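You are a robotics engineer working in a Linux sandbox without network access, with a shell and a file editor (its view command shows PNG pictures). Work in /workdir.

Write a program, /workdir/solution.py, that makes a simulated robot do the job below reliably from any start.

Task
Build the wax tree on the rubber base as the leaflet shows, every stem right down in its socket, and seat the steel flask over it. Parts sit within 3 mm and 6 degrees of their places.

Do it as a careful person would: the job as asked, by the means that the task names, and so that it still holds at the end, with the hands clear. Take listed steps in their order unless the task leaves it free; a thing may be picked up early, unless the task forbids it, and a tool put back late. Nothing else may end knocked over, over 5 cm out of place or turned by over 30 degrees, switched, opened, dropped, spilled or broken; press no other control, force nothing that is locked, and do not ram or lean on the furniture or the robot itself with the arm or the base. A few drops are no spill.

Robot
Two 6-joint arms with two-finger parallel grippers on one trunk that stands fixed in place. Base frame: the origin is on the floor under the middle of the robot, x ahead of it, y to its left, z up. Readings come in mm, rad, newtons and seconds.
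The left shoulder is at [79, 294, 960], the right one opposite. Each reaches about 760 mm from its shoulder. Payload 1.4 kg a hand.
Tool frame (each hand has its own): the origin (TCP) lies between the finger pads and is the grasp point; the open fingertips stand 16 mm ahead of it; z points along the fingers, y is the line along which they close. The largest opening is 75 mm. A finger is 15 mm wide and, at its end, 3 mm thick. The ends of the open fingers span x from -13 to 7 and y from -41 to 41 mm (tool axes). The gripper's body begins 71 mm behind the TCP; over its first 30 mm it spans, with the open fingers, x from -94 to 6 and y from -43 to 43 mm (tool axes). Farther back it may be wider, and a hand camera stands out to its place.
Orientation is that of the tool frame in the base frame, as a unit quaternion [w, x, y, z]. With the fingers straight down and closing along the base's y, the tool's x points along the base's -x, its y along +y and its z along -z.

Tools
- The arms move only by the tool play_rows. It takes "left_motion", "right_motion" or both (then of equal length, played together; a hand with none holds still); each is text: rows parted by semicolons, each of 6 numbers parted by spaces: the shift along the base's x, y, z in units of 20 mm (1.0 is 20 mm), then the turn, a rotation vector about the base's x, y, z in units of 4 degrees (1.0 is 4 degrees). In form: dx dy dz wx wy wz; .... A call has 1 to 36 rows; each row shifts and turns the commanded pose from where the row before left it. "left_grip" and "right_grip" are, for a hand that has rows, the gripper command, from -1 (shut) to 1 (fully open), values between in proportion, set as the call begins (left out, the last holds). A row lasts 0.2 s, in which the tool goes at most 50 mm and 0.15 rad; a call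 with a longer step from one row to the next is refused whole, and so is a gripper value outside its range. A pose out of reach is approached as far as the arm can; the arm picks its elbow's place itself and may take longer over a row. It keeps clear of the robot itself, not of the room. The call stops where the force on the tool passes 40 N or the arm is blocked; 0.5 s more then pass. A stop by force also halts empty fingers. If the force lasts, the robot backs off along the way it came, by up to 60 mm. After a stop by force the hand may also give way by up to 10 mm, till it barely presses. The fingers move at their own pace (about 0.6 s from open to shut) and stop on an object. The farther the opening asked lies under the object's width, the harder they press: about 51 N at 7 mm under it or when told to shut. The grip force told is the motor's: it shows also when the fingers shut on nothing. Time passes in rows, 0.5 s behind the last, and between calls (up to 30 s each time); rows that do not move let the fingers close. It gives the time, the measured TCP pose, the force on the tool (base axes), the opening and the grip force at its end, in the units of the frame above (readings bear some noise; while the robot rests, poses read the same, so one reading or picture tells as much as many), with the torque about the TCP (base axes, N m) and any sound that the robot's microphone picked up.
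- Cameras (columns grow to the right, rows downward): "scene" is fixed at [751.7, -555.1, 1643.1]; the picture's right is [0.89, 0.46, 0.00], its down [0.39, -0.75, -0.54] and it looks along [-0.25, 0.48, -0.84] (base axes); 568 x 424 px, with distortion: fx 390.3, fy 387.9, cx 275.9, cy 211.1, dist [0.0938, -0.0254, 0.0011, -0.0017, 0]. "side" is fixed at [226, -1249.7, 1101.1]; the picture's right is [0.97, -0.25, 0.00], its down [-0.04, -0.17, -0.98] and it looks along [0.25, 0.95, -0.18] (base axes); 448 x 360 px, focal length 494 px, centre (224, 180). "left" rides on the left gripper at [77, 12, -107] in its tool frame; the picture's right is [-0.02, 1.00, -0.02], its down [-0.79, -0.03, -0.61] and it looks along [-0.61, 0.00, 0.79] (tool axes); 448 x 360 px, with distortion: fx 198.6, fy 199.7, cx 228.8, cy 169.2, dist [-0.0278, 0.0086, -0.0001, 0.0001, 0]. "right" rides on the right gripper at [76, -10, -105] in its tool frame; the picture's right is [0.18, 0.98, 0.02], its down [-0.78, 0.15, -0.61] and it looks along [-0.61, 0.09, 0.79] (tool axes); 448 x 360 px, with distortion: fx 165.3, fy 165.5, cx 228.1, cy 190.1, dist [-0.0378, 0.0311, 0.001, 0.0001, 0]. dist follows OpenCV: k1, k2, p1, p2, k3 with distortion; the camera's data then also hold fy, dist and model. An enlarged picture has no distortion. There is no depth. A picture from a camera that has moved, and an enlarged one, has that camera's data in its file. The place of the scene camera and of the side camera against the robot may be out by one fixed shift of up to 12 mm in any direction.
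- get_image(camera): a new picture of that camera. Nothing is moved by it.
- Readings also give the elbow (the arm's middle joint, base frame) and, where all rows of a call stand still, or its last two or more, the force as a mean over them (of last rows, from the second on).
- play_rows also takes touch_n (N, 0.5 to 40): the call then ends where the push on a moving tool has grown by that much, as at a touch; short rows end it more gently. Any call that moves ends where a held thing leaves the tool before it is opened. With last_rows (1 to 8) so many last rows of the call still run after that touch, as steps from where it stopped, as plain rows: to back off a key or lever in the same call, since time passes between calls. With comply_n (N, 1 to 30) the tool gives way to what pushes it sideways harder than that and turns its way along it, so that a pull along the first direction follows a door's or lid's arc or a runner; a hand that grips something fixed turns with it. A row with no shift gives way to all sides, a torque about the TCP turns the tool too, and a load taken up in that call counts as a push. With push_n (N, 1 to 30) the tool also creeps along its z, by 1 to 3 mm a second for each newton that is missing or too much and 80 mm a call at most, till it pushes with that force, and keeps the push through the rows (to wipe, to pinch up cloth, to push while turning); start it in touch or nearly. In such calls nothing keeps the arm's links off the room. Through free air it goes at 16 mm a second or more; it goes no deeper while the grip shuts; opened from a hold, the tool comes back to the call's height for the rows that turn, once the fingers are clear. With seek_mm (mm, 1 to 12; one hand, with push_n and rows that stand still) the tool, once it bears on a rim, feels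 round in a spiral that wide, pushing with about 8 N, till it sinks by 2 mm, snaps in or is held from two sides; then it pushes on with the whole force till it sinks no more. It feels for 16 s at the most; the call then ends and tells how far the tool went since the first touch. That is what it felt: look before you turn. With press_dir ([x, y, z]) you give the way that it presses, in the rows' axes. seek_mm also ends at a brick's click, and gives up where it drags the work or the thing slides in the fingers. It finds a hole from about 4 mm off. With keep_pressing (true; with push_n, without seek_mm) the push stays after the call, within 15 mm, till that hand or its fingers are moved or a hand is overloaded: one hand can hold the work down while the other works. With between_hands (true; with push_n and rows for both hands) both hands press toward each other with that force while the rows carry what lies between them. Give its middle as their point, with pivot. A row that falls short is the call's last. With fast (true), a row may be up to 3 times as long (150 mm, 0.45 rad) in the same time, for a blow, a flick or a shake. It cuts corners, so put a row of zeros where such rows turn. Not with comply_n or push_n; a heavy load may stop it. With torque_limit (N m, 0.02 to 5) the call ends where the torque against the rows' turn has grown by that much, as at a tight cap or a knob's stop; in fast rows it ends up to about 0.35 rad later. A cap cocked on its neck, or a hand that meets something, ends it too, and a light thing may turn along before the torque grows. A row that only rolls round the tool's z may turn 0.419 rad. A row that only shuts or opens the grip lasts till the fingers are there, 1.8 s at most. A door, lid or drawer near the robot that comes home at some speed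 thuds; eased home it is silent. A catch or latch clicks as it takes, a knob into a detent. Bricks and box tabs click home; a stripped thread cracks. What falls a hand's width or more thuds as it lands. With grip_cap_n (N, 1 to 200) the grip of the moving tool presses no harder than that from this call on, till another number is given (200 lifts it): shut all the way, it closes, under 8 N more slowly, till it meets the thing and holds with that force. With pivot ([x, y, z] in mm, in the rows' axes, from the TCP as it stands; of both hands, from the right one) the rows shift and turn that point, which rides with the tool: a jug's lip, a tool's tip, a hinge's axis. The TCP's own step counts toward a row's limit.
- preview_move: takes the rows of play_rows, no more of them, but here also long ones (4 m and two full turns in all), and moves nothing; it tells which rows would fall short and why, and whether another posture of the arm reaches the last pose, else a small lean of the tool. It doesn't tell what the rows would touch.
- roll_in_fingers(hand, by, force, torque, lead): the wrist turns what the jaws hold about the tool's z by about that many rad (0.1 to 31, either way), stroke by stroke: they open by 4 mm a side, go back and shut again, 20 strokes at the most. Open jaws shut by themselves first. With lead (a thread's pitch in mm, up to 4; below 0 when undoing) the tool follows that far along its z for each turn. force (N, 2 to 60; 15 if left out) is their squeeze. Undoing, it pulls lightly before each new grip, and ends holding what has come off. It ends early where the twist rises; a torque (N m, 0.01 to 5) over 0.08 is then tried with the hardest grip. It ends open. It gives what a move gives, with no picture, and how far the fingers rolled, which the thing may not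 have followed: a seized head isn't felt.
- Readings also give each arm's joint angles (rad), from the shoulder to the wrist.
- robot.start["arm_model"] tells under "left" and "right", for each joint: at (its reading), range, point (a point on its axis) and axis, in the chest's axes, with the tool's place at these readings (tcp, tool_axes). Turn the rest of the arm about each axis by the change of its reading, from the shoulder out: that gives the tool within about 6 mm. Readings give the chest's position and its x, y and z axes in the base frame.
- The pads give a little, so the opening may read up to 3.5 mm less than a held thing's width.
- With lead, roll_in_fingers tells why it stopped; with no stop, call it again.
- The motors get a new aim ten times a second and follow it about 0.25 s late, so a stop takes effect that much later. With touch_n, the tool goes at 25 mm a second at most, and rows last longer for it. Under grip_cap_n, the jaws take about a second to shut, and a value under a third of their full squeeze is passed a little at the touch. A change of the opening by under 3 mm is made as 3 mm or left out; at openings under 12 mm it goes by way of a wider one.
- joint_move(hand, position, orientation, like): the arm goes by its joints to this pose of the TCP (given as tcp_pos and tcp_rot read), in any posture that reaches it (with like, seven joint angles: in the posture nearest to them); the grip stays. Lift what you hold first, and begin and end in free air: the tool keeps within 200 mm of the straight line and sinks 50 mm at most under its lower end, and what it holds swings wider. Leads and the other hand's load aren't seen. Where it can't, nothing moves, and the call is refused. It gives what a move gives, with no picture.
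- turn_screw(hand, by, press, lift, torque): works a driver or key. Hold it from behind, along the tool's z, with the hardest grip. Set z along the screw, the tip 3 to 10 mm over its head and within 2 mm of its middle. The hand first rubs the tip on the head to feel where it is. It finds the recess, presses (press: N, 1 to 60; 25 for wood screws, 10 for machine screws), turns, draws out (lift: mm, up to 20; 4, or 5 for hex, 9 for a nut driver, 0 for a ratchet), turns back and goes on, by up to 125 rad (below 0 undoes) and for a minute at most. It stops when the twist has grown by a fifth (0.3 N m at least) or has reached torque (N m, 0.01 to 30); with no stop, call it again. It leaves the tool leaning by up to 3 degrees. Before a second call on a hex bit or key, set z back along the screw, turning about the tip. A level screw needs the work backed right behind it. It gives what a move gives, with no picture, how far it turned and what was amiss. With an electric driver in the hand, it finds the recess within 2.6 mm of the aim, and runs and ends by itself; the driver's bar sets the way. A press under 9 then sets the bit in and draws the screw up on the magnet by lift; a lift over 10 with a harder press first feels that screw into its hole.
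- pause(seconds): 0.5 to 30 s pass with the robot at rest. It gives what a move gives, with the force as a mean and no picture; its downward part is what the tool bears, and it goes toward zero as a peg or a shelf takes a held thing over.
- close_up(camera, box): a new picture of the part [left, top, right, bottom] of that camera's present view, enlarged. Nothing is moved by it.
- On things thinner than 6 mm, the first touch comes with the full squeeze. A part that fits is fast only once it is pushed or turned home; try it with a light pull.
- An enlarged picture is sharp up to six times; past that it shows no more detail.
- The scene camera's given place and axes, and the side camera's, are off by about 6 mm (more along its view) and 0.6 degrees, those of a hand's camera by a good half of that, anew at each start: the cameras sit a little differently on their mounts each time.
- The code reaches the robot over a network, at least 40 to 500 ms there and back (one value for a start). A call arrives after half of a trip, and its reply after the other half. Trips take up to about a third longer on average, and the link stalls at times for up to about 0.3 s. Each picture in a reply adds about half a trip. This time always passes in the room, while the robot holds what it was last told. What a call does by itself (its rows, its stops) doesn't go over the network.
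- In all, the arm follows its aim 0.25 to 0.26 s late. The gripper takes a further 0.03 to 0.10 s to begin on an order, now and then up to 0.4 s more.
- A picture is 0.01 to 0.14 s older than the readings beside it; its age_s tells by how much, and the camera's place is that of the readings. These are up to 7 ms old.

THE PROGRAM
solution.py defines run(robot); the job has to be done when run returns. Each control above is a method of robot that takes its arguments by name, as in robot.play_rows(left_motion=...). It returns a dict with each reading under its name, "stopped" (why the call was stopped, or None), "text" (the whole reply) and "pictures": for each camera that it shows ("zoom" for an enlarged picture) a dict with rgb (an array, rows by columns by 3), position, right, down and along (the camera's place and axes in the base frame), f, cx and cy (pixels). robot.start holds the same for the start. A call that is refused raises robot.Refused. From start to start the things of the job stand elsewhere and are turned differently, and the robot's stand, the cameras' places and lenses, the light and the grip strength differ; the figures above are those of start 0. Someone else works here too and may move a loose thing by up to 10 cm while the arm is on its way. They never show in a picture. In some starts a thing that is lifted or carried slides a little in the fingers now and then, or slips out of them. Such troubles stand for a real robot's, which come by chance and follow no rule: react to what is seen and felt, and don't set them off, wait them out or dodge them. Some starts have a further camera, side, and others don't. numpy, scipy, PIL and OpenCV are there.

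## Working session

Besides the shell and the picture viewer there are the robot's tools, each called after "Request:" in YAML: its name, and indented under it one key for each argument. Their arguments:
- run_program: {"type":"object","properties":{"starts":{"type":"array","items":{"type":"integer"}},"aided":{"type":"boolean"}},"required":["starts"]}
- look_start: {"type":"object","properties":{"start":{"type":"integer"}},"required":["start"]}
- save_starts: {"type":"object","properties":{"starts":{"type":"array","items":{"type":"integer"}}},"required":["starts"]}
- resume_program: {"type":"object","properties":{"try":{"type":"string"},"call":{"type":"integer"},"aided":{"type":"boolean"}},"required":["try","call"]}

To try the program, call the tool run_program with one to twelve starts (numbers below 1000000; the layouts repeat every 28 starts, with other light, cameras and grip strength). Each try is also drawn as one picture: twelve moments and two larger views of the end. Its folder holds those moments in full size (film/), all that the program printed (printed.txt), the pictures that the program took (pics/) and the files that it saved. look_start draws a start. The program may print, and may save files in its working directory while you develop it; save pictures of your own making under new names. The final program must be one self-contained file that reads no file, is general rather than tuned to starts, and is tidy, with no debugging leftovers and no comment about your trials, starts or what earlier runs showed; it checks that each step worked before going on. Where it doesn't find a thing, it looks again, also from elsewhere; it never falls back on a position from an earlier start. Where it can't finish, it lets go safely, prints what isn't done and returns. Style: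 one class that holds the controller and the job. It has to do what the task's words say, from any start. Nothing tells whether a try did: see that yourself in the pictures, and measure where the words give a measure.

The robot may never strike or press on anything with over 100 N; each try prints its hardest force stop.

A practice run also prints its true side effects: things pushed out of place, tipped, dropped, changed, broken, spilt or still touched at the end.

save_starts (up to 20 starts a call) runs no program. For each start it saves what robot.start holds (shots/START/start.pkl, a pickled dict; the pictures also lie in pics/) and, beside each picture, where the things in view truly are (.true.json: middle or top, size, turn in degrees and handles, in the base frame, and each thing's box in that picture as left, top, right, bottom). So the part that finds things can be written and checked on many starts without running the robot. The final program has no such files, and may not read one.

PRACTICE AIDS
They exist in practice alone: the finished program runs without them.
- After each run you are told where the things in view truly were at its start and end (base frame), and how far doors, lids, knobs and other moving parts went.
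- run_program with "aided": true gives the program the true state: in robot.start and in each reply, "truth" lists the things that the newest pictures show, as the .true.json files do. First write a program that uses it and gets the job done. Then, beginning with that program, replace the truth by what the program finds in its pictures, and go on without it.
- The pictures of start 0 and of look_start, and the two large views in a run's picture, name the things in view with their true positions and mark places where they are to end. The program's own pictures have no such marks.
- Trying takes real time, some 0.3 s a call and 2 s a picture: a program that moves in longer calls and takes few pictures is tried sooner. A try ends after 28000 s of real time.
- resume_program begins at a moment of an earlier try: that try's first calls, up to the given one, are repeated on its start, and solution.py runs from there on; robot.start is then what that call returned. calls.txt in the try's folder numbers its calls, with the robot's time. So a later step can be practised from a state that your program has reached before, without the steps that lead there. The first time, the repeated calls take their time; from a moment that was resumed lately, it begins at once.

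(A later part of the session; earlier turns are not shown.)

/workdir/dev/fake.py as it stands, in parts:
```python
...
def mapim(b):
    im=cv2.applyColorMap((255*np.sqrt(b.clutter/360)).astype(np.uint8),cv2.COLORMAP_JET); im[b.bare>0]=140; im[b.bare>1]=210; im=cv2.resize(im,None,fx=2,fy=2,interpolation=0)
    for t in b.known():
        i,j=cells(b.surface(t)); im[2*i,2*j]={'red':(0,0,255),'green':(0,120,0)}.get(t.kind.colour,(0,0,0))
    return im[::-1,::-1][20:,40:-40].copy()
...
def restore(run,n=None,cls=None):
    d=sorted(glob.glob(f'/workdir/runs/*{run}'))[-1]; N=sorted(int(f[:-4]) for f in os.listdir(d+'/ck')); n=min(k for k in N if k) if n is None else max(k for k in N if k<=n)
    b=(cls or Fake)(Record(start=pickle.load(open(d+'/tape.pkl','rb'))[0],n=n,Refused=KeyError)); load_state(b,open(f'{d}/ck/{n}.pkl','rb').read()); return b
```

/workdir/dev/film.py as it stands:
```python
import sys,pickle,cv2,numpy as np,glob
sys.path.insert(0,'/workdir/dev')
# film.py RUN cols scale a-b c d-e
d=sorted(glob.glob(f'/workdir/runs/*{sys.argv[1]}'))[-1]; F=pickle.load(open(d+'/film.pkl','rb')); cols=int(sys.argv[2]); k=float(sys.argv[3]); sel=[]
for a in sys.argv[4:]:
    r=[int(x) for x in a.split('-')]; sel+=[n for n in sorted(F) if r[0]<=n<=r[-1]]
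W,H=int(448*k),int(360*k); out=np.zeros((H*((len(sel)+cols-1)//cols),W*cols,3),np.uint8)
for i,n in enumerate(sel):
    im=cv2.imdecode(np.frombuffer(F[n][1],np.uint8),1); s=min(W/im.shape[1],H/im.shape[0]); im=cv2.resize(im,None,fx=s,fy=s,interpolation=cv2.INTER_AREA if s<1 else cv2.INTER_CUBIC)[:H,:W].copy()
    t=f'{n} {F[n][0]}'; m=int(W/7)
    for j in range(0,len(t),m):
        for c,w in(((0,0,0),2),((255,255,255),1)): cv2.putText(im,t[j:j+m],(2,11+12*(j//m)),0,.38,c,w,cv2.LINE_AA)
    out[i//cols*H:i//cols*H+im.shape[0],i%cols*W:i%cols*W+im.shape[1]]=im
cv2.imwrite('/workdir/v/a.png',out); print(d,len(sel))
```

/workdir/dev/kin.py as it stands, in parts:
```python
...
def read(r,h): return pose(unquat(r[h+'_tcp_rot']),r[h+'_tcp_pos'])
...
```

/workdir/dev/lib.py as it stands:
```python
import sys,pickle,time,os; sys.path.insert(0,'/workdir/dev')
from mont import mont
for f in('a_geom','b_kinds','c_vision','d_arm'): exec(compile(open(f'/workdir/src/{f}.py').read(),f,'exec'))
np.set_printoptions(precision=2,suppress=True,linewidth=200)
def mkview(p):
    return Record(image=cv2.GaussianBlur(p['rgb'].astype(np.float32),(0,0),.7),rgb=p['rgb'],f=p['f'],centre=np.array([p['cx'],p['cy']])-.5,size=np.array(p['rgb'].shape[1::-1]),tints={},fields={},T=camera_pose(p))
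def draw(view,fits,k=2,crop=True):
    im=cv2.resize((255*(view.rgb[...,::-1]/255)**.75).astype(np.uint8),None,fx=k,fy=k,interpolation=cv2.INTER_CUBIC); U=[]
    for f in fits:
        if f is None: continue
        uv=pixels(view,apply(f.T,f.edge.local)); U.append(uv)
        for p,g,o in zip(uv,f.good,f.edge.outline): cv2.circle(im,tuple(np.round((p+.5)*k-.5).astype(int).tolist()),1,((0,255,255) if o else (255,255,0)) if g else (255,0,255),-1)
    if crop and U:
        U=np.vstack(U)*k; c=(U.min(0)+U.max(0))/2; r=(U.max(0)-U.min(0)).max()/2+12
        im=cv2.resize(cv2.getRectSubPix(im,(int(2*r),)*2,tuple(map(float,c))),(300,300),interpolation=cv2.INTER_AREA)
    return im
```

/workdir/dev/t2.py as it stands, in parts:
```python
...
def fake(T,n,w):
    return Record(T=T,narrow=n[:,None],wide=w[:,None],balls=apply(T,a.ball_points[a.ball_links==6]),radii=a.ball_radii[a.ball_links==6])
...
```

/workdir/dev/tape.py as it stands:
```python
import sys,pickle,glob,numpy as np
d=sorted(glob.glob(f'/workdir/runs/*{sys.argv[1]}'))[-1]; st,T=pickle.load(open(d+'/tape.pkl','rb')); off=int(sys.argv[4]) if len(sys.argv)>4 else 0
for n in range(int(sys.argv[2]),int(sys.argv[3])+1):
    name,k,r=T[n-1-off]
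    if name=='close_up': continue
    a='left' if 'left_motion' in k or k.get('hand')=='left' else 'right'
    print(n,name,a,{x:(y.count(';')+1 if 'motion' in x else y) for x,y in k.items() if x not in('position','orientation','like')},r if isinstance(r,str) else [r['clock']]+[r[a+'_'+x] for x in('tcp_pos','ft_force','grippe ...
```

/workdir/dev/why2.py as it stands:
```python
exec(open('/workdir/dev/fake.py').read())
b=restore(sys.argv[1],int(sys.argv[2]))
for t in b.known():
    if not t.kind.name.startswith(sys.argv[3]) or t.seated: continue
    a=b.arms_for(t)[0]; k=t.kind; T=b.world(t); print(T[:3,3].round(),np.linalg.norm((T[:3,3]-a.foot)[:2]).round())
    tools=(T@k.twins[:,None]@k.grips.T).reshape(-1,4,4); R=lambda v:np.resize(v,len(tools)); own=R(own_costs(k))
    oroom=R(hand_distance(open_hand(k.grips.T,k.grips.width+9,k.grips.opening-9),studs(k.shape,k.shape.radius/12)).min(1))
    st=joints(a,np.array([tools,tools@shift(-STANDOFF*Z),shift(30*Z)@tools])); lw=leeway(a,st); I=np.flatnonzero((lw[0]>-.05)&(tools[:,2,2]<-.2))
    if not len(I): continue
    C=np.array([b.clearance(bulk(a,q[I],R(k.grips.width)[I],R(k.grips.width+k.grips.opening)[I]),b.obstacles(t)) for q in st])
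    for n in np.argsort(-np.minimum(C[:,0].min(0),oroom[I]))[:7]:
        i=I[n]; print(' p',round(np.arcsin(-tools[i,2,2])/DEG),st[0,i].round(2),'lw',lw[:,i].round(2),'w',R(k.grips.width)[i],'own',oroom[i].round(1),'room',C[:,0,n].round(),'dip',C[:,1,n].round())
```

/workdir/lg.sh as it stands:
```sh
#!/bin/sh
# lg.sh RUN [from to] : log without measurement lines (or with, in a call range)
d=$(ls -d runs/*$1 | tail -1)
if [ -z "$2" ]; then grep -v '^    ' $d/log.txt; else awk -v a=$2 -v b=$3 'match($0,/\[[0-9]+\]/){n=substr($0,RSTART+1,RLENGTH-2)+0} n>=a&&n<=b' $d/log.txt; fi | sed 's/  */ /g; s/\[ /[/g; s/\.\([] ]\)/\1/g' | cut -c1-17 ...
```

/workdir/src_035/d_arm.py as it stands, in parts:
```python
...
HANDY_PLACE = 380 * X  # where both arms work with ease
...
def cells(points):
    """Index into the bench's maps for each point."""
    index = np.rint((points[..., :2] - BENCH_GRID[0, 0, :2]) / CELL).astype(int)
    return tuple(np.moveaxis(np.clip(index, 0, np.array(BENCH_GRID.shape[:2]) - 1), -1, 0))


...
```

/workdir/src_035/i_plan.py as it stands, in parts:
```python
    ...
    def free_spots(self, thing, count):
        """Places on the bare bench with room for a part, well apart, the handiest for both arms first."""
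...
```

View /workdir/v/a.png

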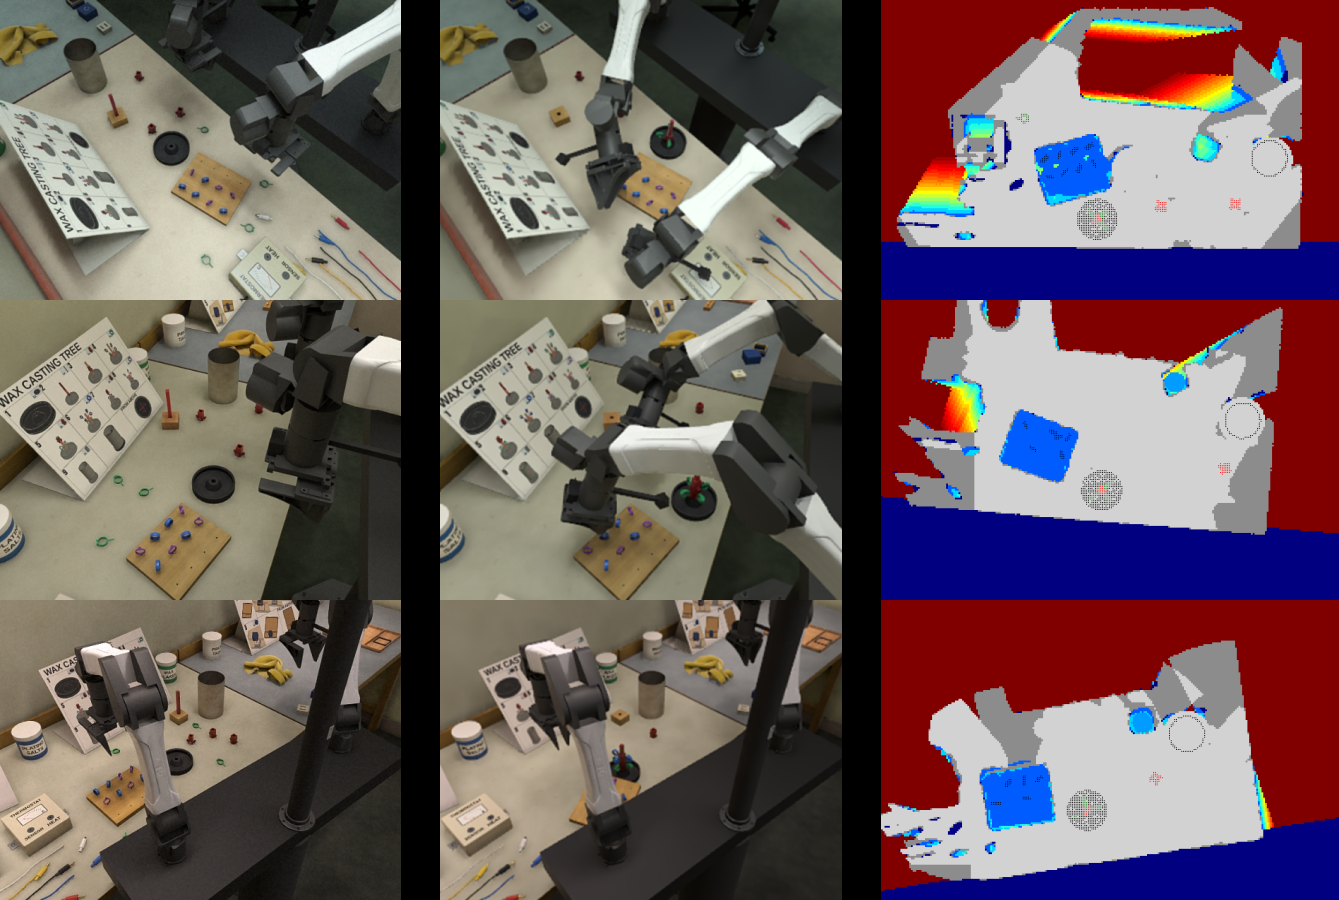

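```bash
cd /workdir && ./lg.sh 035_start48 | awk '/ck \[10[0-9][0-9]\]/{f=1} f' | head -42 | cut -c1-130; echo; ./lg.sh 035_start47 975 1020 | grep -v identify | cut -c1-130
```

```text
 ck [1000]
 direct 7.1 passing inf
INSERT wide band left [0.54 0.2 0.82]
 fit [1004] [1.7 2.4 30.5] [0.9 -1.7 2.3] F [1 -0 -0] lag [-0.6 0.4 1.5]
 fit [1007] [3.4 2.1 8 ] [-0.2 -0 -0.1] F [3 -0 0] lag [-2.6 2.1 2.6]
 fit [1010] [0.7 0.5 8.4] [0.1 -0.1 0.1] F [2 -2 -1] lag [-0.3 0.4 1.4]
 fit [1013] [0.4 0.4 8.9] [-0.2 -0.3 -0.9] F [2 -1 0] lag [-0.1 0.4 0.8]
 fit [1016] [0.1 0 1.4] [-0.1 -0.4 -1.2] F [2 -1 -0] lag [0.6 -0 0.8]
 fit [1019] [0.2 0.3 -0.3] [0.3 -0.4 -0.8] F [-1 1 1] lag [-0.4 0 -1.8]
 fit [1024] [-0.2 0.1 -0.3] [0 5.7 0.6] F [-0 0 -1] lag [1.9 -0.9 -0.6]
 ck [1024]
costs [4 4 4] [4 5 14]
PICK wide band [391 192 753] left 7.9 [-0.2 -0 -1 2.5 -0 13 ] pitch 80
 turn 3.71 0 3.71 1.19
 dock [1030] 0 [3.8 0.2 -32.2] [0 0 1] F [-0 -0 0]
 dock [1033] 0 [-3.2 -0.7 -0.3] [0 -1 -1] F [-1 0 1]
 dock [1036] 0 [-1.3 -0.6 -0.8] [-0 -0 -0] F [-2 0 1]
 closed 7.4 44.5
 in hand [-2.1 0.3 -1.2 0.6 -1.3 -1 ]
 ck [1040]
 direct 2.8 passing inf
INSERT wide band left [-0.54 -0.2 0.82]
 fit [1045] [-8.5 2.3 28.2] [0.6 1 -1.4] F [-1 0 1] lag [-6.9 -1.5 1.9]
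 fit [1048] [2.6 2.3 7.6] [0.7 0.7 1.1] F [-2 -0 2] lag [3.1 -1.9 0.6]
 fit [1051] [0.2 1.2 8.7] [0.2 -0.2 0.4] F [-1 -0 1] lag [0.3 -1.1 1 ]
 fit [1054] [0.7 0.3 9.5] [-0 -0.1 0.2] F [-1 -1 1] lag [0.6 -0.4 0.1]
 fit [1057] [0.3 -0.1 2 ] [0.7 -2 1.3] F [-1 -1 0] lag [1.5 0.1 0 ]
 fit [1060] [0.3 -0.1 -0.3] [0.4 -0.8 1.2] F [0 -2 -0] lag [0.4 0.1 -1.9]
 fit [1065] [0.4 0.2 -0.1] [1.3 -6 0.6] F [-0 0 -2] lag [1.1 -0.2 -0.6]
 ck [1065]
costs [4 4] [4 14]
PICK wide band [379 279 754] left 7.9 [-0 0 -1 -0 0 15] pitch 90
 turn 3.49 0 3.49 1.3
 dock [1073] 0 [-4.1 -5.3 -35.1] [-4 -2 -2] F [0 0 1]
 dock [1076] 0 [0.3 2.7 0.4] [-1 0 1] F [2 0 0]
 dock [1079] 0 [0.1 -0.1 -0.3] [-0 0 0] F [-0 0 1]
 closed 7.4 45.4
 in hand [-0.6 -0.1 -0.1 -0.2 7.1 -0 ]
 ck [1083]
 direct 1.7 passing inf
INSERT wide band left [-0.17 0.54 0.82]
 fit [1087] [-5.3 -6 32.2] [-3.1 6 0.4] F [1 0 1] lag [1.7 -4.7 -1.7]

 [975] left hub q0.76 n327 s0/0 m3 [2.5 0.6 3.6 0.2 0.6 -0.9]
 [975] left wide b q0.77 n79 s2/2 m0 [0.6 -0.1 0.6 0.8 2.2 -0 ]
 [976] right hub q0.91 n364 s0/0 m3 [-1.4 -4.1 1.7 0 -0.2 -0.3]
 [976] right wide b q0.98 n190 s0/0 m2 [-1.6 -5.7 1.3 0.2 1.1 0.1]
 fit [976] [-0 0.2 0.5] [-0.1 4.9 0.9] F [-3 1 -1] lag [2.2 -0.4 1.5]
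 ck [976]
costs [4 1000 4] [5 4 12]
PICK wide band [525 177 772] left 7.9 [-0.2 0 -1 5 0 14 ] pitch 79
 turn 3.06 11 3.36 0.81
 [982] left wide b q0.87 n89 s0/0 m3 [18.8 -7.2 1.3 0.2 -0.1 11.9]
 [983] right wide b q0.70 n118 s0/0 m1** [5.5 0.8 1.4 0.1 -0.2 0.1]
 dock [983] 0 [11.6 16.2 -46.1] [35 -1 173] F [1 -0 1]
TROUBLE [983] the wide band lies otherwise than it seemed
 ck [983]
costs [6 1000 5] [5 5 14]
PICK wide band [555 260 771] left 7.9 [-0.3 0 -0.9 5 -0 14 ] pitch 70
 turn 2.76 11 2.83 0.65
 [989] left wide b q0.38 n50 s0/0 m15 NO [5.1 15.7 -0.6 1.3 -0.7 -5.6]
 [990] right wide b q1.00 n56 s0/0 m12* [2 11.2 1.8 -6.7 -0.2 -2 ]
 dock [990] 0 [-4.4 10 -39.9] [5 -1 -5] F [-1 -1 1]
 [992] left wide b q0.95 n115 s0/0 m21 [-3.9 12.2 -0.7 5.7 0.8 2 ]
 [993] right wide b q0.82 n78 s0/0 m5* [-4.1 -2.9 -0 4 0.3 -1.6]
 dock [993] 0 [3.4 9.2 -19.1] [-9 2 3] F [0 1 8]
 [995] left wide b q0.93 n145 s0/0 m16 [2.2 5.6 -0.9 -1.9 0.8 2 ]
 [996] right wide b q0.90 n60 s0/0 m2 [2.4 -1.5 -0.9 0.3 -0.1 -0.3]
 dock [996] 0 [-0.7 14.7 -14.2] [0 1 1] F [-2 3 11]
TROUBLE [996] the left hand does not get round the wide band
 ck [996]
costs [8 1000 7] [7 7 15]
PICK wide band [552 255 771] left 7.9 [-0.2 -0 -1 5 -0 14 ] pitch 78
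 turn 3.54 0 3.54 0.77
 [1002] left wide b q0.96 n164 s0/0 m1 [1.1 -0.5 1 -0.4 -0 -0.4]
 [1003] right wide b q0.81 n65 s0/0 m1 [4.2 -1.9 -1.3 0.2 -0 -0.2]
 dock [1003] 0 [-5.1 9 -39 ] [-2 -0 1] F [1 -1 0]
 [1005] left wide b q0.82 n148 s0/0 m3 [3.4 0.6 3 0.6 -0.1 -0.7]
 [1006] right wide b q0.83 n72 s0/0 m2* [1.6 0.1 -0.7 2.4 -0.7 4.4]
 dock [1006] 0 [1.3 0.5 1.2] [-1 -0 4] F [-0 1 1]
 [1008] left wide b q0.76 n142 s0/0 m13 [4.5 -0.7 4 -1.9 -1.9 -4 ]
 [1009] right wide b q0.83 n58 s0/0 m1 [-3.8 1.3 1.4 0.2 -0.4 0.1]
 dock [1009] 0 [0.4 0.3 3 ] [1 -2 -4] F [1 0 1]
 [1011] left wide b q0.91 n169 s0/0 m2 [-0.2 -0.2 1.1 -0.6 -0.2 0.5]
 [1012] right wide b q0.85 n59 s0/0 m1 [-0.9 0.3 0.2 0.2 -0.4 0.1]
 dock [1012] 0 [1.1 -1.1 1.3] [1 -0 0] F [-0 1 1]
 closed 7.7 42.0
 [1015] left wide b q0.91 n149 s30/30 m3 [2.1 0.2 2.4 0 -1.1 0.4]
 [1016] right wide b q0.76 n53 s22/22 m0 [0.6 0.3 2.2 0 -0.1 0.1]
 in hand [1.2 0.4 1.8 0 -1.3 0.4]
 ck [1016]
 direct 4.2 passing inf
INSERT wide band left [-0.43 -0.37 0.82]
[1018] !! ["left joints allow a turn about the tool's z of: [0.873, -0.175]", 'heard: thud, thud', 'stopped in row 11 (left hand):
TROUBLE [1019] the left arm was stopped: stopped in row 11 (left hand): the held thing left the tool; the commanded pose is now th
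 ck [1019]
 turn 0.0 0 0.0 0.0
```

```bash
cd /workdir && export OMP_NUM_THREADS=1; for s in 47 48 54; do grep closed runs/035_start$s/log.txt | awk '{printf "%s/%s ", $2,$3}'; echo; done; ./lg.sh 035_start48 1108 1136 | grep -v identify | cut -c1-130; python3 dev/why2.py 035_start47 976 wide; python3 dev/film.py 035_start48 4 0.62 1120-1134
```

```text
5.3/55.2 9.5/19.2 15.6/11.6 1.9/22.6 9.9/27.0 1.9/23.8 9.5/30.9 1.9/23.1 10.0/20.8 1.9/23.8 9.9/29.5 15.6/6.6 7.5/39.8 7.7/42.0 7.7/39.0 
5.8/57.6 9.6/16.1 15.4/4.7 1.9/19.9 9.9/25.2 1.6/35.7 9.6/32.3 3.5/18.8 1.9/18.7 9.9/18.0 0.0/9.4 1.9/19.1 9.6/30.3 1.6/29.5 9.9/16.6 15.7/11.3 7.7/44.3 7.4/44.5 7.4/45.4 
4.8/51.4 9.3/27.6 15.7/7.8 1.9/20.4 9.6/26.1 1.9/20.5 1.9/20.8 9.9/25.3 1.9/30.9 9.9/25.6 3.8/19.9 1.9/20.3 9.9/25.5 15.7/9.8 7.7/20.3 7.7/20.9 7.7/39.8 7.4/38.9 15.7/10.7 5.4/21.1 5.4/21.3 5.4/20.9 5.4/20.8 3.8/51.1 
 [1109] left hub q0.78 n166 s0/0 m3 [-0 2.6 -1 -0.1 -0 -0.3]
 [1109] left wide b q0.61 n47 s8/8 m0** [0.1 -0 -0.1 0.1 -0 -0.1]
 [1110] right hub q0.75 n317 s0/0 m0* [-0 2 0.3 -0.1 0.5 0.1]
 [1110] right wide b q0.89 n99 s28/28 m4* [-3.1 0.2 -2.4 -0.6 3 -0.8]
 fit [1110] [-0.9 4.1 7.9] [-0.7 4.7 -0.5] F [2 0 0] lag [-0.7 2.2 -0.2]
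 [1112] left hub q0.83 n216 s0/0 m1 [-2 -0.2 -1.1 -0 0.1 0.3]
 [1112] left wide b q0.84 n74 s13/14 m3* [2.2 0.2 1.5 0.4 1.7 -1.5]
 [1113] right hub q0.82 n304 s0/0 m0* [0.2 0.2 0.4 -0.3 0.5 -0.3]
 [1113] right wide b q0.87 n88 s29/29 m6 [-0.5 0.5 0.3 0.4 -1.2 0.3]
 fit [1113] [1.8 -0.8 11.5] [0.4 0.9 -0.8] F [1 1 1] lag [-0.4 -1.2 0 ]
 [1115] left hub q0.82 n219 s0/0 m2 [-2.5 0.1 -1.2 0.2 0.1 0.5]
 [1115] left wide b q0.91 n77 s14/14 m2 [0.1 0 -0 0.3 0.3 0.3]
 [1116] right hub q0.82 n302 s0/0 m0 [-0 0.2 0.2 0 -0.1 -0.1]
 [1116] right wide b q0.86 n87 s28/28 m1 [-1.1 0.9 -0.4 0.1 -0.3 0.3]
 fit [1116] [0.3 -0.1 9.5] [-0.1 0 -0.1] F [0 1 1] lag [-0.4 -0.2 0.2]
 [1118] left hub q0.76 n171 s0/0 m2 [-2.6 -0.2 -1.2 0.1 0 1.3]
 [1118] left wide b q0.89 n63 s0/0 m0 [0.5 0 -0.8 -0.1 0.1 0 ]
 [1119] right hub q0.78 n302 s0/0 m0 [-0.1 0.3 0.1 -0 -0 -0.1]
 [1119] right wide b q0.81 n63 s7/7 m1 [-1.7 1.8 -1.4 0.1 -0 0.1]
 fit [1119] [0.1 -0.2 2.2] [-0.6 0.1 -0.4] F [1 1 2] lag [-0.3 -0.6 -0.1]
 [1121] left hub q0.80 n145 s0/0 m2 [-3.5 -0.2 -1.1 0.1 -0.4 -0.1]
 [1121] left wide b q0.89 n64 s0/0 m1 [-1 -0.1 1.9 -0.2 -0.4 -0.1]
 [1122] right hub q0.79 n311 s0/0 m1 [-0.7 -0.1 -0.2 -0 -0.6 -0.1]
 [1122] right wide b q0.77 n55 s0/0 m1 [0.3 -0.6 0.3 -0.1 -0.2 0.1]
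 fit [1122] [0.5 -0.3 -0.1] [-0.2 -1.9 -0.3] F [-1 0 4] lag [-1.1 0.3 -1.1]
 [1126] left hub q0.82 n268 s0/0 m1 [-0.2 -2.4 -1.2 -0.2 0.2 0.5]
 [1126] left wide b q0.89 n114 s0/0 m3 [-3.7 0.2 3.2 -0.7 -5.6 -0.4]
 [1127] right hub q0.80 n299 s0/0 m2 [0.4 1.1 -0.1 -0.2 0.3 -0.5]
 [1127] right wide b q0.90 n182 s0/0 m3 [0 -0.6 0.5 0.4 -1.1 0.4]
 fit [1127] [0.9 -0.4 0.1] [-0.7 -7.6 -0.4] F [1 -0 -2] lag [3.8 -3.7 0.1]
 ck [1127]
costs [14] [14]
PICK wide band [431 287 753] left 7.9 [-0.6 -0 -0.8 10 -0 11 ] pitch 50
 turn 0.0 0 0.0 0.0
 [1133] left wide b - NO 
 [1134] right wide b - NO 
TROUBLE [1134] the wide band is not where it was
 ck [1134]
SEARCH wide band
 [1135] left base q0.37 n154 s0/0 m6 NO [-2.7 -1.7 -5.7 0.8 0.2 0.1]
 [1136] left solita - NO 
 [1136] left solita - NO 
 [1135] left base q0.32 n130 s0/0 m1 NO [0.1 2.3 -0.5 -0.1 -0 -0.1]
 [1135] left base q0.32 n130 s0/0 m1 NO [0.1 2.3 -0.5 -0.1 -0 -0.1]
 [1136] left solita - NO 
 [1135] left base q0.37 n154 s0/0 m6 NO [-2.7 -1.7 -5.7 0.8 0.2 0.1]
 [1136] left solita - NO 
 [1135] left base q0.37 n154 s0/0 m6 NO [-2.7 -1.7 -5.7 0.8 0.2 0.1]
 [1136] left solita - NO 
[525. 177. 778.] 481.0
 p 59 [-0.35 -0.8   1.28  0.77  0.44 -0.88] lw [0.85 0.84 0.85] w 7.9 own 4.5 room [18. 21. 35.] dip [0. 0. 0.]
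 p 59 [-0.36 -0.8   1.3   0.76  0.44 -0.9 ] lw [0.84 0.83 0.84] w 7.9 own 4.5 room [11. 15. 27.] dip [0. 0. 0.]
 p 59 [-0.35 -0.8   1.28  0.78  0.44 -0.89] lw [0.85 0.84 0.85] w 7.9 own 4.5 room [18. 22. 34.] dip [0. 0. 0.]
 p 69 [-0.29 -0.7   1.08  0.97  0.29 -0.86] lw [0.78 0.7  0.69] w 7.9 own 4.5 room [15. 27. 30.] dip [0. 0. 0.]
 p 69 [-0.28 -0.68  1.06  0.98  0.28 -0.85] lw [0.78 0.7  0.69] w 7.9 own 4.5 room [12. 31. 25.] dip [0. 0. 0.]
 p 69 [-0.29 -0.7   1.09  0.96  0.29 -0.87] lw [0.79 0.71 0.7 ] w 7.9 own 4.5 room [13. 24. 30.] dip [0. 0. 0.]
 p 69 [-0.3  -0.71  1.1   0.96  0.29 -0.87] lw [0.79 0.71 0.7 ] w 7.9 own 4.5 room [14. 22. 31.] dip [0. 0. 0.]
[574. 159. 778.] 533.0
 p 60 [-0.35 -0.2   0.13  1.64  0.53 -1.55] lw [-0.02 -0.19 -0.18] w 7.9 own 4.5 room [15. 31. 31.] dip [0. 0. 0.]
 p 60 [-0.36 -0.19  0.11  1.65  0.53 -1.56] lw [-0.04 -0.2  -0.18] w 7.9 own 4.5 room [13. 23. 30.] dip [0. 0. 0.]
 p 80 [-0.41 -0.17  0.11  1.64  0.18  1.53] lw [-0.04 -0.19 -0.18] w 7.9 own 4.5 room [11. 27. 30.] dip [0. 0. 0.]
 p 90 [-0.37 -0.19  0.11  1.65  0.01  1.57] lw [-0.04 -0.19 -0.18] w 7.9 own 4.5 room [11. 26. 24.] dip [0. 0. 0.]
 p 26 [-0.38 -0.78  1.85 -0.6   0.26  0.47] lw [0.67 0.52 0.66] w 3.9299999999999997 own -2.2 room [ 7.  7. 30.] dip [0. 0. 0.]
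 p 30 [-0.21 -0.83  1.82 -0.46 -0.13  0.08] lw [0.69 0.55 0.69] w 3.9299999999999997 own -2.3 room [ 0.  7. 30.] dip [0. 0. 0.]
 p 30 [-0.21 -0.83  1.81 -0.45 -0.13  0.08] lw [0.7  0.56 0.7 ] w 3.9299999999999997 own -2.3 room [ 3. 10. 33.] dip [0. 0. 0.]
[556. 260. 778.] 497.0
 p 70 [-0.1  -0.36  0.42  1.69  0.29 -2.1 ] lw [-0.02 -0.22 -0.05] w 7.9 own 4.5 room [15. 26. 34.] dip [0. 0. 0.]
 p 70 [-0.09 -0.39  0.48  1.66  0.3  -2.09] lw [-0.01 -0.11 -0.01] w 7.9 own 4.5 room [14. 30. 38.] dip [0. 0. 0.]
 p 60 [ 0.02 -0.68  1.05  1.   -0.49  1.13] lw [0.76 0.66 0.67] w 7.9 own 4.5 room [20. 50. 37.] dip [0. 0. 0.]
 p 60 [ 0.03 -0.68  1.06  0.98 -0.49  1.14] lw [0.78 0.68 0.69] w 7.9 own 4.5 room [14. 44. 37.] dip [0. 0. 0.]
 p 60 [ 0.01 -0.67  1.05  0.98 -0.49  1.13] lw [0.78 0.69 0.69] w 7.9 own 4.5 room [13. 43. 30.] dip [0. 0. 0.]
 p 60 [-0.   -0.66  1.03  0.98 -0.49  1.11] lw [0.77 0.68 0.68] w 7.9 own 4.5 room [12. 39. 27.] dip [0. 0. 0.]
 p 60 [ 0.02 -0.67  1.04  0.99 -0.49  1.13] lw [0.76 0.67 0.67] w 7.9 own 4.5 room [18. 48. 35.] dip [0. 0. 0.]
/workdir/runs/035_start48 6
```

View /workdir/v/a.png

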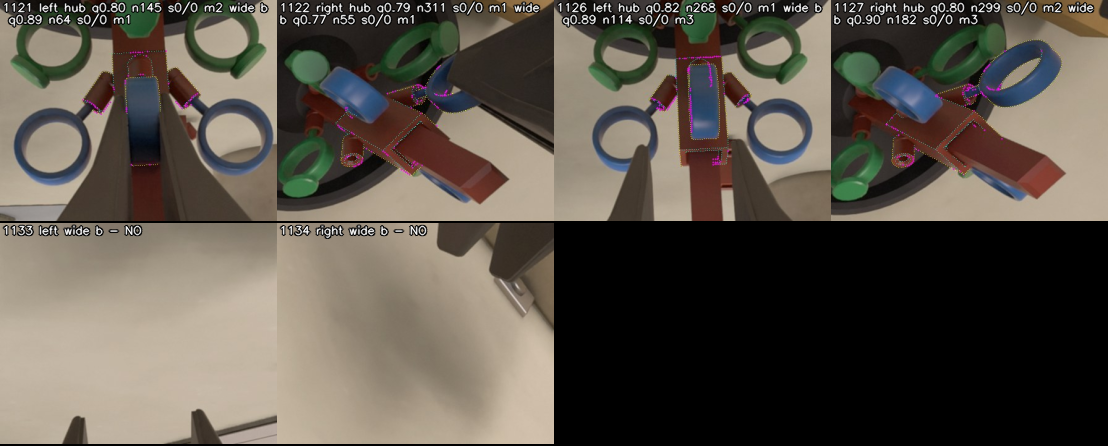

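```bash
cd /workdir && export OMP_NUM_THREADS=1; python3 dev/film.py 035_start48 4 0.62 1078-1090; python3 dev/tape.py 035_start48 1080 1086 | cut -c1-220; grep -n "1084\|1085\|1081" runs/035_start48/calls.txt | cut -c1-200; ./lg.sh 035_start48 1083 1108 | grep " fit\|!!" | cut -c1-130
```

```text
/workdir/runs/035_start48 8
1080 play_rows left {'left_motion': 5, 'left_grip': -1.0, 'grip_cap_n': 20} [2048.9, [378.0, 279.8, 775.9], [-0.3, 0.4, 1.3], 7.4, 45.4]
1081 play_rows left {'left_motion': 10} [2051.9, [378.6, 281.1, 803.9], [-0.3, -0.5, -3.3], 7.4, 46.3]
1084 play_rows right {'right_motion': 19} [2058.6, [252.9, -67.4, 932.1], [0.4, -0.3, -1.1], 28.8, 0.1]
1085 play_rows left {'left_motion': 29} [2065.5, [337.7, 109.3, 852.5], [1.2, 0.2, 0.8], 7.4, 46.1]
617:617 1081.3 s close_up
618:618 1081.9 s close_up
619:619 1085.7 s play_rows
1081:1081 2051.9 s play_rows
1084:1084 2058.6 s play_rows
1085:1085 2065.5 s play_rows
 fit [1087] [-5.3 -6 32.2] [-3.1 6 0.4] F [1 0 1] lag [1.7 -4.7 -1.7]
 fit [1090] [-0.9 3.9 8.8] [2.4 2.3 0.4] F [0 -1 1] lag [1.1 1.1 1.2]
 fit [1093] [-1.7 -0.4 8.6] [-0.2 0.2 -0.1] F [2 1 0] lag [1.7 -0.4 0.7]
 fit [1096] [0.7 0.7 9.7] [0.2 -0.9 -0.4] F [0 0 1] lag [-0.3 0.4 -0.4]
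 fit [1099] [0.6 -0 10 ] [0.1 -0.1 -0.2] F [-0 1 1] lag [-0.4 -0.2 -0.6]
 fit [1102] [-1.5 -0.6 7.7] [0.4 -1 0.4] F [-2 3 6] lag [-0.4 0.4 -4.9]
 fit [1106] [2.3 -1 5.8] [-0.2 -4.8 0.8] F [0 -0 -1] lag [-1.2 0.9 -1.9]
```

View /workdir/v/a.png

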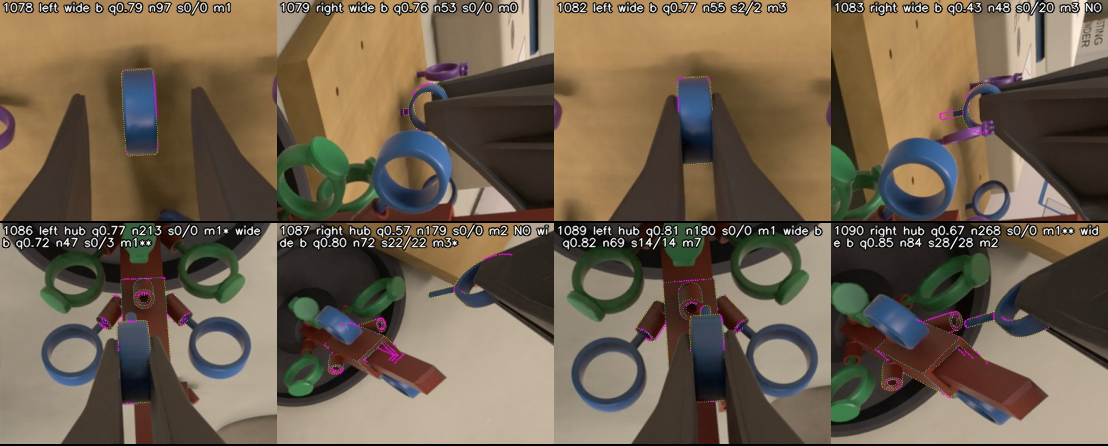

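```bash
cd /workdir && export OMP_NUM_THREADS=1; cat > /tmp/f.py <<'E'
import pickle,glob,numpy as np
np.set_printoptions(precision=2,suppress=True,linewidth=200)
for d in sorted(glob.glob('runs/03[045]_*')+glob.glob('runs/029*')):
    try: st,T=pickle.load(open(d+'/tape.pkl','rb'))
    except Exception as e: continue
    out=[]
    for i,(n,k,r) in enumerate(T[:-1]):
        if k.get('grip_cap_n')==20:
            a='left' if 'left_grip' in k else 'right'; w=r[a+'_gripper_width']; r2=T[i+1][2]
            if isinstance(r2,dict) and r2[a+'_tcp_pos'][2]-r[a+'_tcp_pos'][2]>15 and 3<w<8.2:
                out.append(f"{w:.0f}:{r[a+'_ft_force'][2]:.1f}>{r2[a+'_ft_force'][2]:.1f}({np.linalg.norm(r2[a+'_wrist_torque']):.2f})")
    if out: print(d[5:],*out)
E
python3 /tmp/f.py
```

```text
029_start10 3:0.8>-2.4(0.04) 4:3.5>-0.8(0.04) 7:0.1>-1.6(0.04) 8:-0.3>-0.6(0.02) 7:0.3>-0.4(0.04) 8:1.0>-0.9(0.03) 8:-0.2>-0.5(0.04) 8:-0.9>-0.5(0.08) 8:-0.4>-0.9(0.07) 8:0.2>-0.5(0.07) 7:2.4>-1.3(0.01)
029_start13 8:0.2>-1.3(0.03) 8:1.2>-0.5(0.04) 8:-0.4>-1.0(0.03) 8:0.4>-1.4(0.05)
029_start14 8:0.1>-1.2(0.04) 8:0.5>-1.0(0.06) 8:1.1>-1.3(0.02) 8:0.7>-0.4(0.03) 5:0.1>-0.9(0.04) 6:0.9>-0.9(0.07) 5:0.8>-1.1(0.03) 5:0.9>0.0(0.01)
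029_start6 8:1.2>-1.3(0.05) 8:1.3>-1.7(0.03) 8:1.2>-0.4(0.09) 8:0.1>-1.5(0.03) 6:2.8>-0.7(0.03) 5:0.7>-1.0(0.04)
029_start8 8:1.2>-1.6(0.07) 8:1.3>-0.3(0.05) 8:1.2>-1.4(0.01) 8:0.0>-1.0(0.06) 8:-0.5>-1.8(0.03)
030_start29 8:1.5>-0.9(0.04) 8:0.6>-1.4(0.03) 8:1.2>-1.0(0.04) 8:1.0>0.0(0.04) 7:0.7>-0.9(0.06) 7:0.1>-1.2(0.03)
030_start32 8:-0.6>-1.8(0.05) 8:1.1>-1.7(0.08) 8:1.1>-1.2(0.06)
030_start36 4:3.1>-2.3(0.05) 8:1.1>-1.0(0.03) 8:0.5>-0.8(0.03) 8:-0.4>-1.0(0.10) 8:-0.3>-1.1(0.02) 6:0.6>-1.5(0.03) 5:-0.4>-1.1(0.03) 5:1.2>-1.2(0.03) 5:0.9>-0.3(0.02)
030_start37 4:0.9>-1.6(0.08) 8:1.1>-0.7(0.02) 8:1.0>-1.1(0.04) 8:-0.5>-1.0(0.04) 8:1.1>-0.7(0.04) 5:0.7>-0.2(0.07) 5:0.3>-2.2(0.05) 6:2.1>-1.1(0.02) 5:0.7>-1.9(0.08)
030_start39 4:2.9>-1.1(0.04) 8:0.5>-1.0(0.02) 8:2.0>-0.8(0.05) 8:1.1>-0.4(0.03) 7:-0.1>-0.2(0.04) 6:0.6>-0.3(0.02) 5:0.5>-1.4(0.04) 5:0.0>-1.1(0.04) 5:-0.2>-1.3(0.04)
030_start41 8:0.3>-0.5(0.02) 8:1.3>-0.8(0.01) 8:1.1>-0.3(0.04)
034_start43 6:2.4>-1.7(0.03) 8:0.9>-2.1(0.02) 8:0.5>-2.2(0.05) 7:-0.3>-1.4(0.09) 8:-0.3>-1.4(0.06) 5:2.4>-1.1(0.03) 5:3.9>-1.2(0.04) 5:0.9>-1.3(0.08) 5:2.4>-1.4(0.03)
035_start33 7:0.8>-1.1(0.03) 7:0.5>-1.5(0.05) 8:0.9>-0.2(0.05) 8:2.4>-0.9(0.05) 8:0.2>-1.4(0.05) 7:0.7>-0.9(0.03)
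035_start44 4:2.7>-1.4(0.03) 8:1.7>-1.1(0.04) 8:1.3>-0.1(0.02) 8:1.8>-1.1(0.06) 8:0.5>0.0(0.04)
035_start45 8:0.3>-0.9(0.04) 8:0.4>0.2(0.04) 8:2.2>-2.3(0.01) 8:1.0>-1.3(0.03) 7:0.4>-1.1(0.02) 5:2.0>-0.5(0.05) 6:0.0>-1.4(0.04) 5:0.8>-1.0(0.05) 5:1.5>-1.2(0.04) 5:0.3>0.4(0.06) 6:0.3>-0.8(0.06)
035_start47 8:2.1>-1.1(0.05) 8:0.5>-1.3(0.04) 8:3.5>-1.0(0.02)
035_start48 4:4.9>-1.2(0.05) 8:-0.6>-1.2(0.05) 7:0.4>-2.2(0.07) 7:1.3>-3.3(0.04)
035_start49 3:1.7>-1.3(0.06)
035_start50 8:0.8>-1.0(0.06) 8:0.4>-0.3(0.06) 8:0.7>-1.4(0.04) 8:1.0>-0.9(0.03) 5:3.3>-1.4(0.03) 5:0.1>-1.6(0.03) 5:0.2>-1.2(0.03) 5:1.9>-1.1(0.02)
035_start51 6:2.5>-1.9(0.06)
035_start53 8:-0.5>-1.0(0.07) 8:1.1>-0.5(0.05) 8:1.3>-0.4(0.05) 8:2.6>-0.9(0.05)
035_start54 4:2.0>-1.1(0.03) 8:0.7>-1.0(0.05) 8:1.2>-0.6(0.05) 8:0.8>-0.9(0.03) 7:0.3>-1.3(0.05) 5:2.9>-1.6(0.06) 5:2.5>-0.4(0.03) 5:0.6>-0.6(0.06) 5:0.2>-1.0(0.06)
035_start74 3:3.7>-0.9(0.04)
```

```bash
cd /workdir && export OMP_NUM_THREADS=1; ./lg.sh 035_start45 1380 1530 | grep -v "identify\|^ \[" | cut -c1-120 | head -70; python3 dev/film.py 035_start45 4 0.62 1400-1410 1476-1477 1523-1524
```

```text
 fit [1381] [1 -0 2.7] [-0.6 -0.8 0.4] F [-0 0 -0] lag [-0.7 -0.2 0.2]
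 fit [1384] [1.1 0 -0.3] [0.1 -0.5 0.1] F [0 -0 2] lag [-1.3 0.7 -0.9]
 fit [1389] [0.9 0.1 -0.3] [-0.3 4.2 0 ] F [-1 1 -1] lag [2.1 -1 1 ]
 ck [1389]
costs [8] [8]
PICK solitaire [479 92 761] right 6.7 [0.6 -0 -0.8 -4 -0 18 ] pitch 53
 turn 3.0 0 3.0 0.92
 dock [1398] 0 [0.5 -5.6 -29.2] [1 0 -0] F [-3 -2 2]
 dock [1401] 0 [-0.4 0.6 0.9] [1 0 -0] F [1 -0 0]
 closed 5.3 21.8
 in hand [-0.9 -0.3 1.1 -2.5 0.8 0 ]
 ck [1405]
 direct 2.6 passing inf
INSERT solitaire right [-0.39 0.42 0.82]
TROUBLE [1410] the hub is not where it was
 ck [1410]
 turn 2.53 29 2.63 1.25
 turn 12.45 18 12.82 7.25
 tree hub 2.0 0.0 [0 0 0 0 0.1 -0.1]
 direct inf passing inf
ASIDE solitaire 1.040415798481757
 ck [1428]
SEARCH solitaire
 bearings left False 0
TROUBLE [1431] a solitaire was missing
 ck [1431]
costs [15] [15]
PICK solitaire [383 -56 746] right 6.7 [-0.6 0 -0.8 5 0 14 ] pitch 64
 turn 3.59 0 3.59 1.71
 dock [1440] 0 [-2.8 7.7 -30.4] [-0 0 -0] F [1 1 1]
 dock [1443] 0 [0.1 -0.1 -3 ] [-0 -0 -0] F [-0 -0 -0]
 dock [1446] 0 [-1.2 2.1 0.8] [-0 -0 0] F [-1 -0 1]
 dock [1449] 0 [-0.5 -1.2 0.1] [0 0 -0] F [-1 0 1]
 closed 5.7 21.6
 in hand [-0.4 0.4 0.1 3.7 -0.7 -1.9]
 ck [1453]
 direct 11.8 passing inf
INSERT solitaire right [0.39 -0.41 0.82]
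 fit [1458] [10.2 2 25.6] [0.5 -0.4 -0.4] F [3 -2 1] lag [-4 1.7 9.4]
 fit [1461] [-0.9 -0.9 17.8] [-1.6 -1.4 1.7] F [1 -0 0] lag [-2.7 -1.4 -7.8]
 fit [1464] [0.3 -0.2 16 ] [-0.1 -0.6 1.3] F [2 -2 1] lag [-3.4 -0.7 -5.1]
 fit [1467] [3.2 3.4 15.5] [-0.3 -4 1.3] F [3 -2 3] lag [-15 -0.3 -13.2]
 fit [1471] [1.8 0.5 16 ] [0.3 2 1.3] F [2 -2 0] lag [-3.2 0.3 -4.5]
 fit [1474] [-0.5 0.3 15.6] [0.4 -1 0.5] F [3 -2 1] lag [-3.8 -0 -5.1]
TROUBLE [1477] the solitaire is not where it was
 ck [1477]
 turn 2.68 2 3.11 2.19
 direct 15.2 passing inf
INSERT solitaire right [0.37 -0.43 0.82]
 fit [1485] [1.7 0.8 36.7] [0.7 -2.3 0.7] F [-0 0 0] lag [-7.8 0.4 -1.7]
 fit [1488] [9.3 -1.2 16.2] [2 2.4 -1.9] F [2 -2 2] lag [-5.8 0.7 0.9]
TROUBLE [1491] the solitaire is not where it was
 ck [1491]
 turn 3.01 29 3.11 2.13
 direct 17.2 passing inf
INSERT solitaire right [0.39 -0.42 0.82]
 fit [1500] [4 1.4 36.4] [0.4 -1.8 0.8] F [0 0 1] lag [-7.4 1.4 -0.8]
 fit [1503] [9.3 0.4 17.5] [-0.3 0.1 0.1] F [2 -2 1] lag [-9.7 -1.6 0.4]
 fit [1506] [7.2 0.5 18.4] [1.3 -2.6 -0 ] F [2 -2 2] lag [-9.6 0.6 0.5]
 fit [1509] [7.1 -1.1 16.5] [0.8 -2.7 0.1] F [2 -2 1] lag [-6.5 -0.1 -0.1]
 fit [1512] [2.9 -0.7 16.1] [0.6 -1.2 -0.7] F [1 -3 4] lag [-5.9 0.9 -2.1]
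 fit [1515] [5.5 0 16.3] [0.6 -1.6 -0.2] F [3 -3 3] lag [-6.3 0.9 -0.7]
 fit [1518] [7.3 1.1 17.8] [0.9 -0.3 -1.6] F [3 -3 3] lag [-5.5 1.3 -2 ]
 fit [1521] [1.4 -0.1 16 ] [0.7 -3.2 0.7] F [3 -2 4] lag [-8.6 2.2 -2.9]
TROUBLE [1524] the solitaire is not where it was
 ck [1524]
[1526] !! ["left joints allow a turn about the tool's z of: [1.571, -2.618]", 'heard: thud, thud, thud, thud']
[1527] !! ["right joints allow a turn about the tool's z of: [1.745, -2.443]", 'heard: thud, thud']
ASIDE solitaire 1.0655859421023721
Traceback (most recent call last):
/workdir/runs/035_start45 10
```

View /workdir/v/a.png

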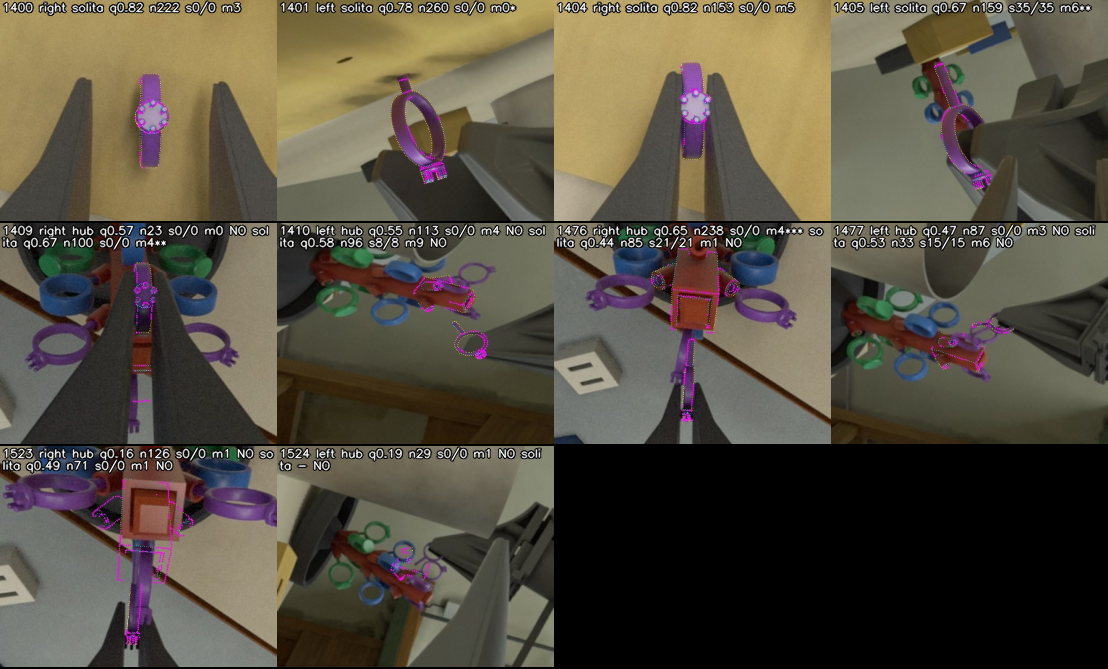

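```bash
cd /workdir && export OMP_NUM_THREADS=1
grep -h "^site" runs/035_*/log.txt runs/034_*/log.txt runs/030_*/log.txt | tr '\n' ';'; cat > /tmp/m.py <<'E'
exec(open('/workdir/dev/fake.py').read())
ims=[]
for r in ('035_start45','035_start53','035_start33','035_start44'):
    b=restore(r); im=mapim(b)
    for s in b.free_spots(b.base,8):
        i,j=cells(s); cv2.circle(im,(int(599-2*j-40),int(359-2*i-20)),3,(255,0,255),-1)
    for a in b.arms:
        i,j=cells(a.foot); cv2.circle(im,(int(599-2*j-40),335),5,(0,255,255),-1)
    i,j=cells(HANDY_PLACE); cv2.drawMarker(im,(int(599-2*j-40),int(359-2*i-20)),(0,0,0),0,10)
    ims.append(im)
cv2.imwrite('/workdir/v/a.png',np.vstack([np.hstack(ims[:2]),np.hstack(ims[2:])]))
E
python3 /tmp/m.py
```

```text
site [ 523. -223.] 38 26;site [ 474. -224.] 29 25;site [ 476. -220.] 30 26;site [ 470. -234.] 29 26;site [469.  40.] 29 19;site [ 537. -115.] 105 38;site [517.   6.] 93 20;site [411.  53.] 24 19;site [478.  62.] 35 19;site [537.  85.] 63 23;site [428.   4.] 29 19;site [ 345. -216.] 22 25;site [450. -36.] 43 18;site [469. -71.] 31 20;site [493. -99.] 45 19;site [ 509. -200.] 66 20;site [ 299. -225.] 61 20;site [496. -96.] 43 19;site [414. -61.] 40 19;site [ 495. -147.] 40 22;site [ 556. -217.] 71 27;site [497.  35.] 56 19;site [ 364. -179.] 26 19;site [539. -60.] 93 19;site [ 399. -112.] 32 19;site [ 407. -166.] 41 19;site [455.  20.] 34 19;site [470. -48.] 36 19;site [329. -89.] 32 21;
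```

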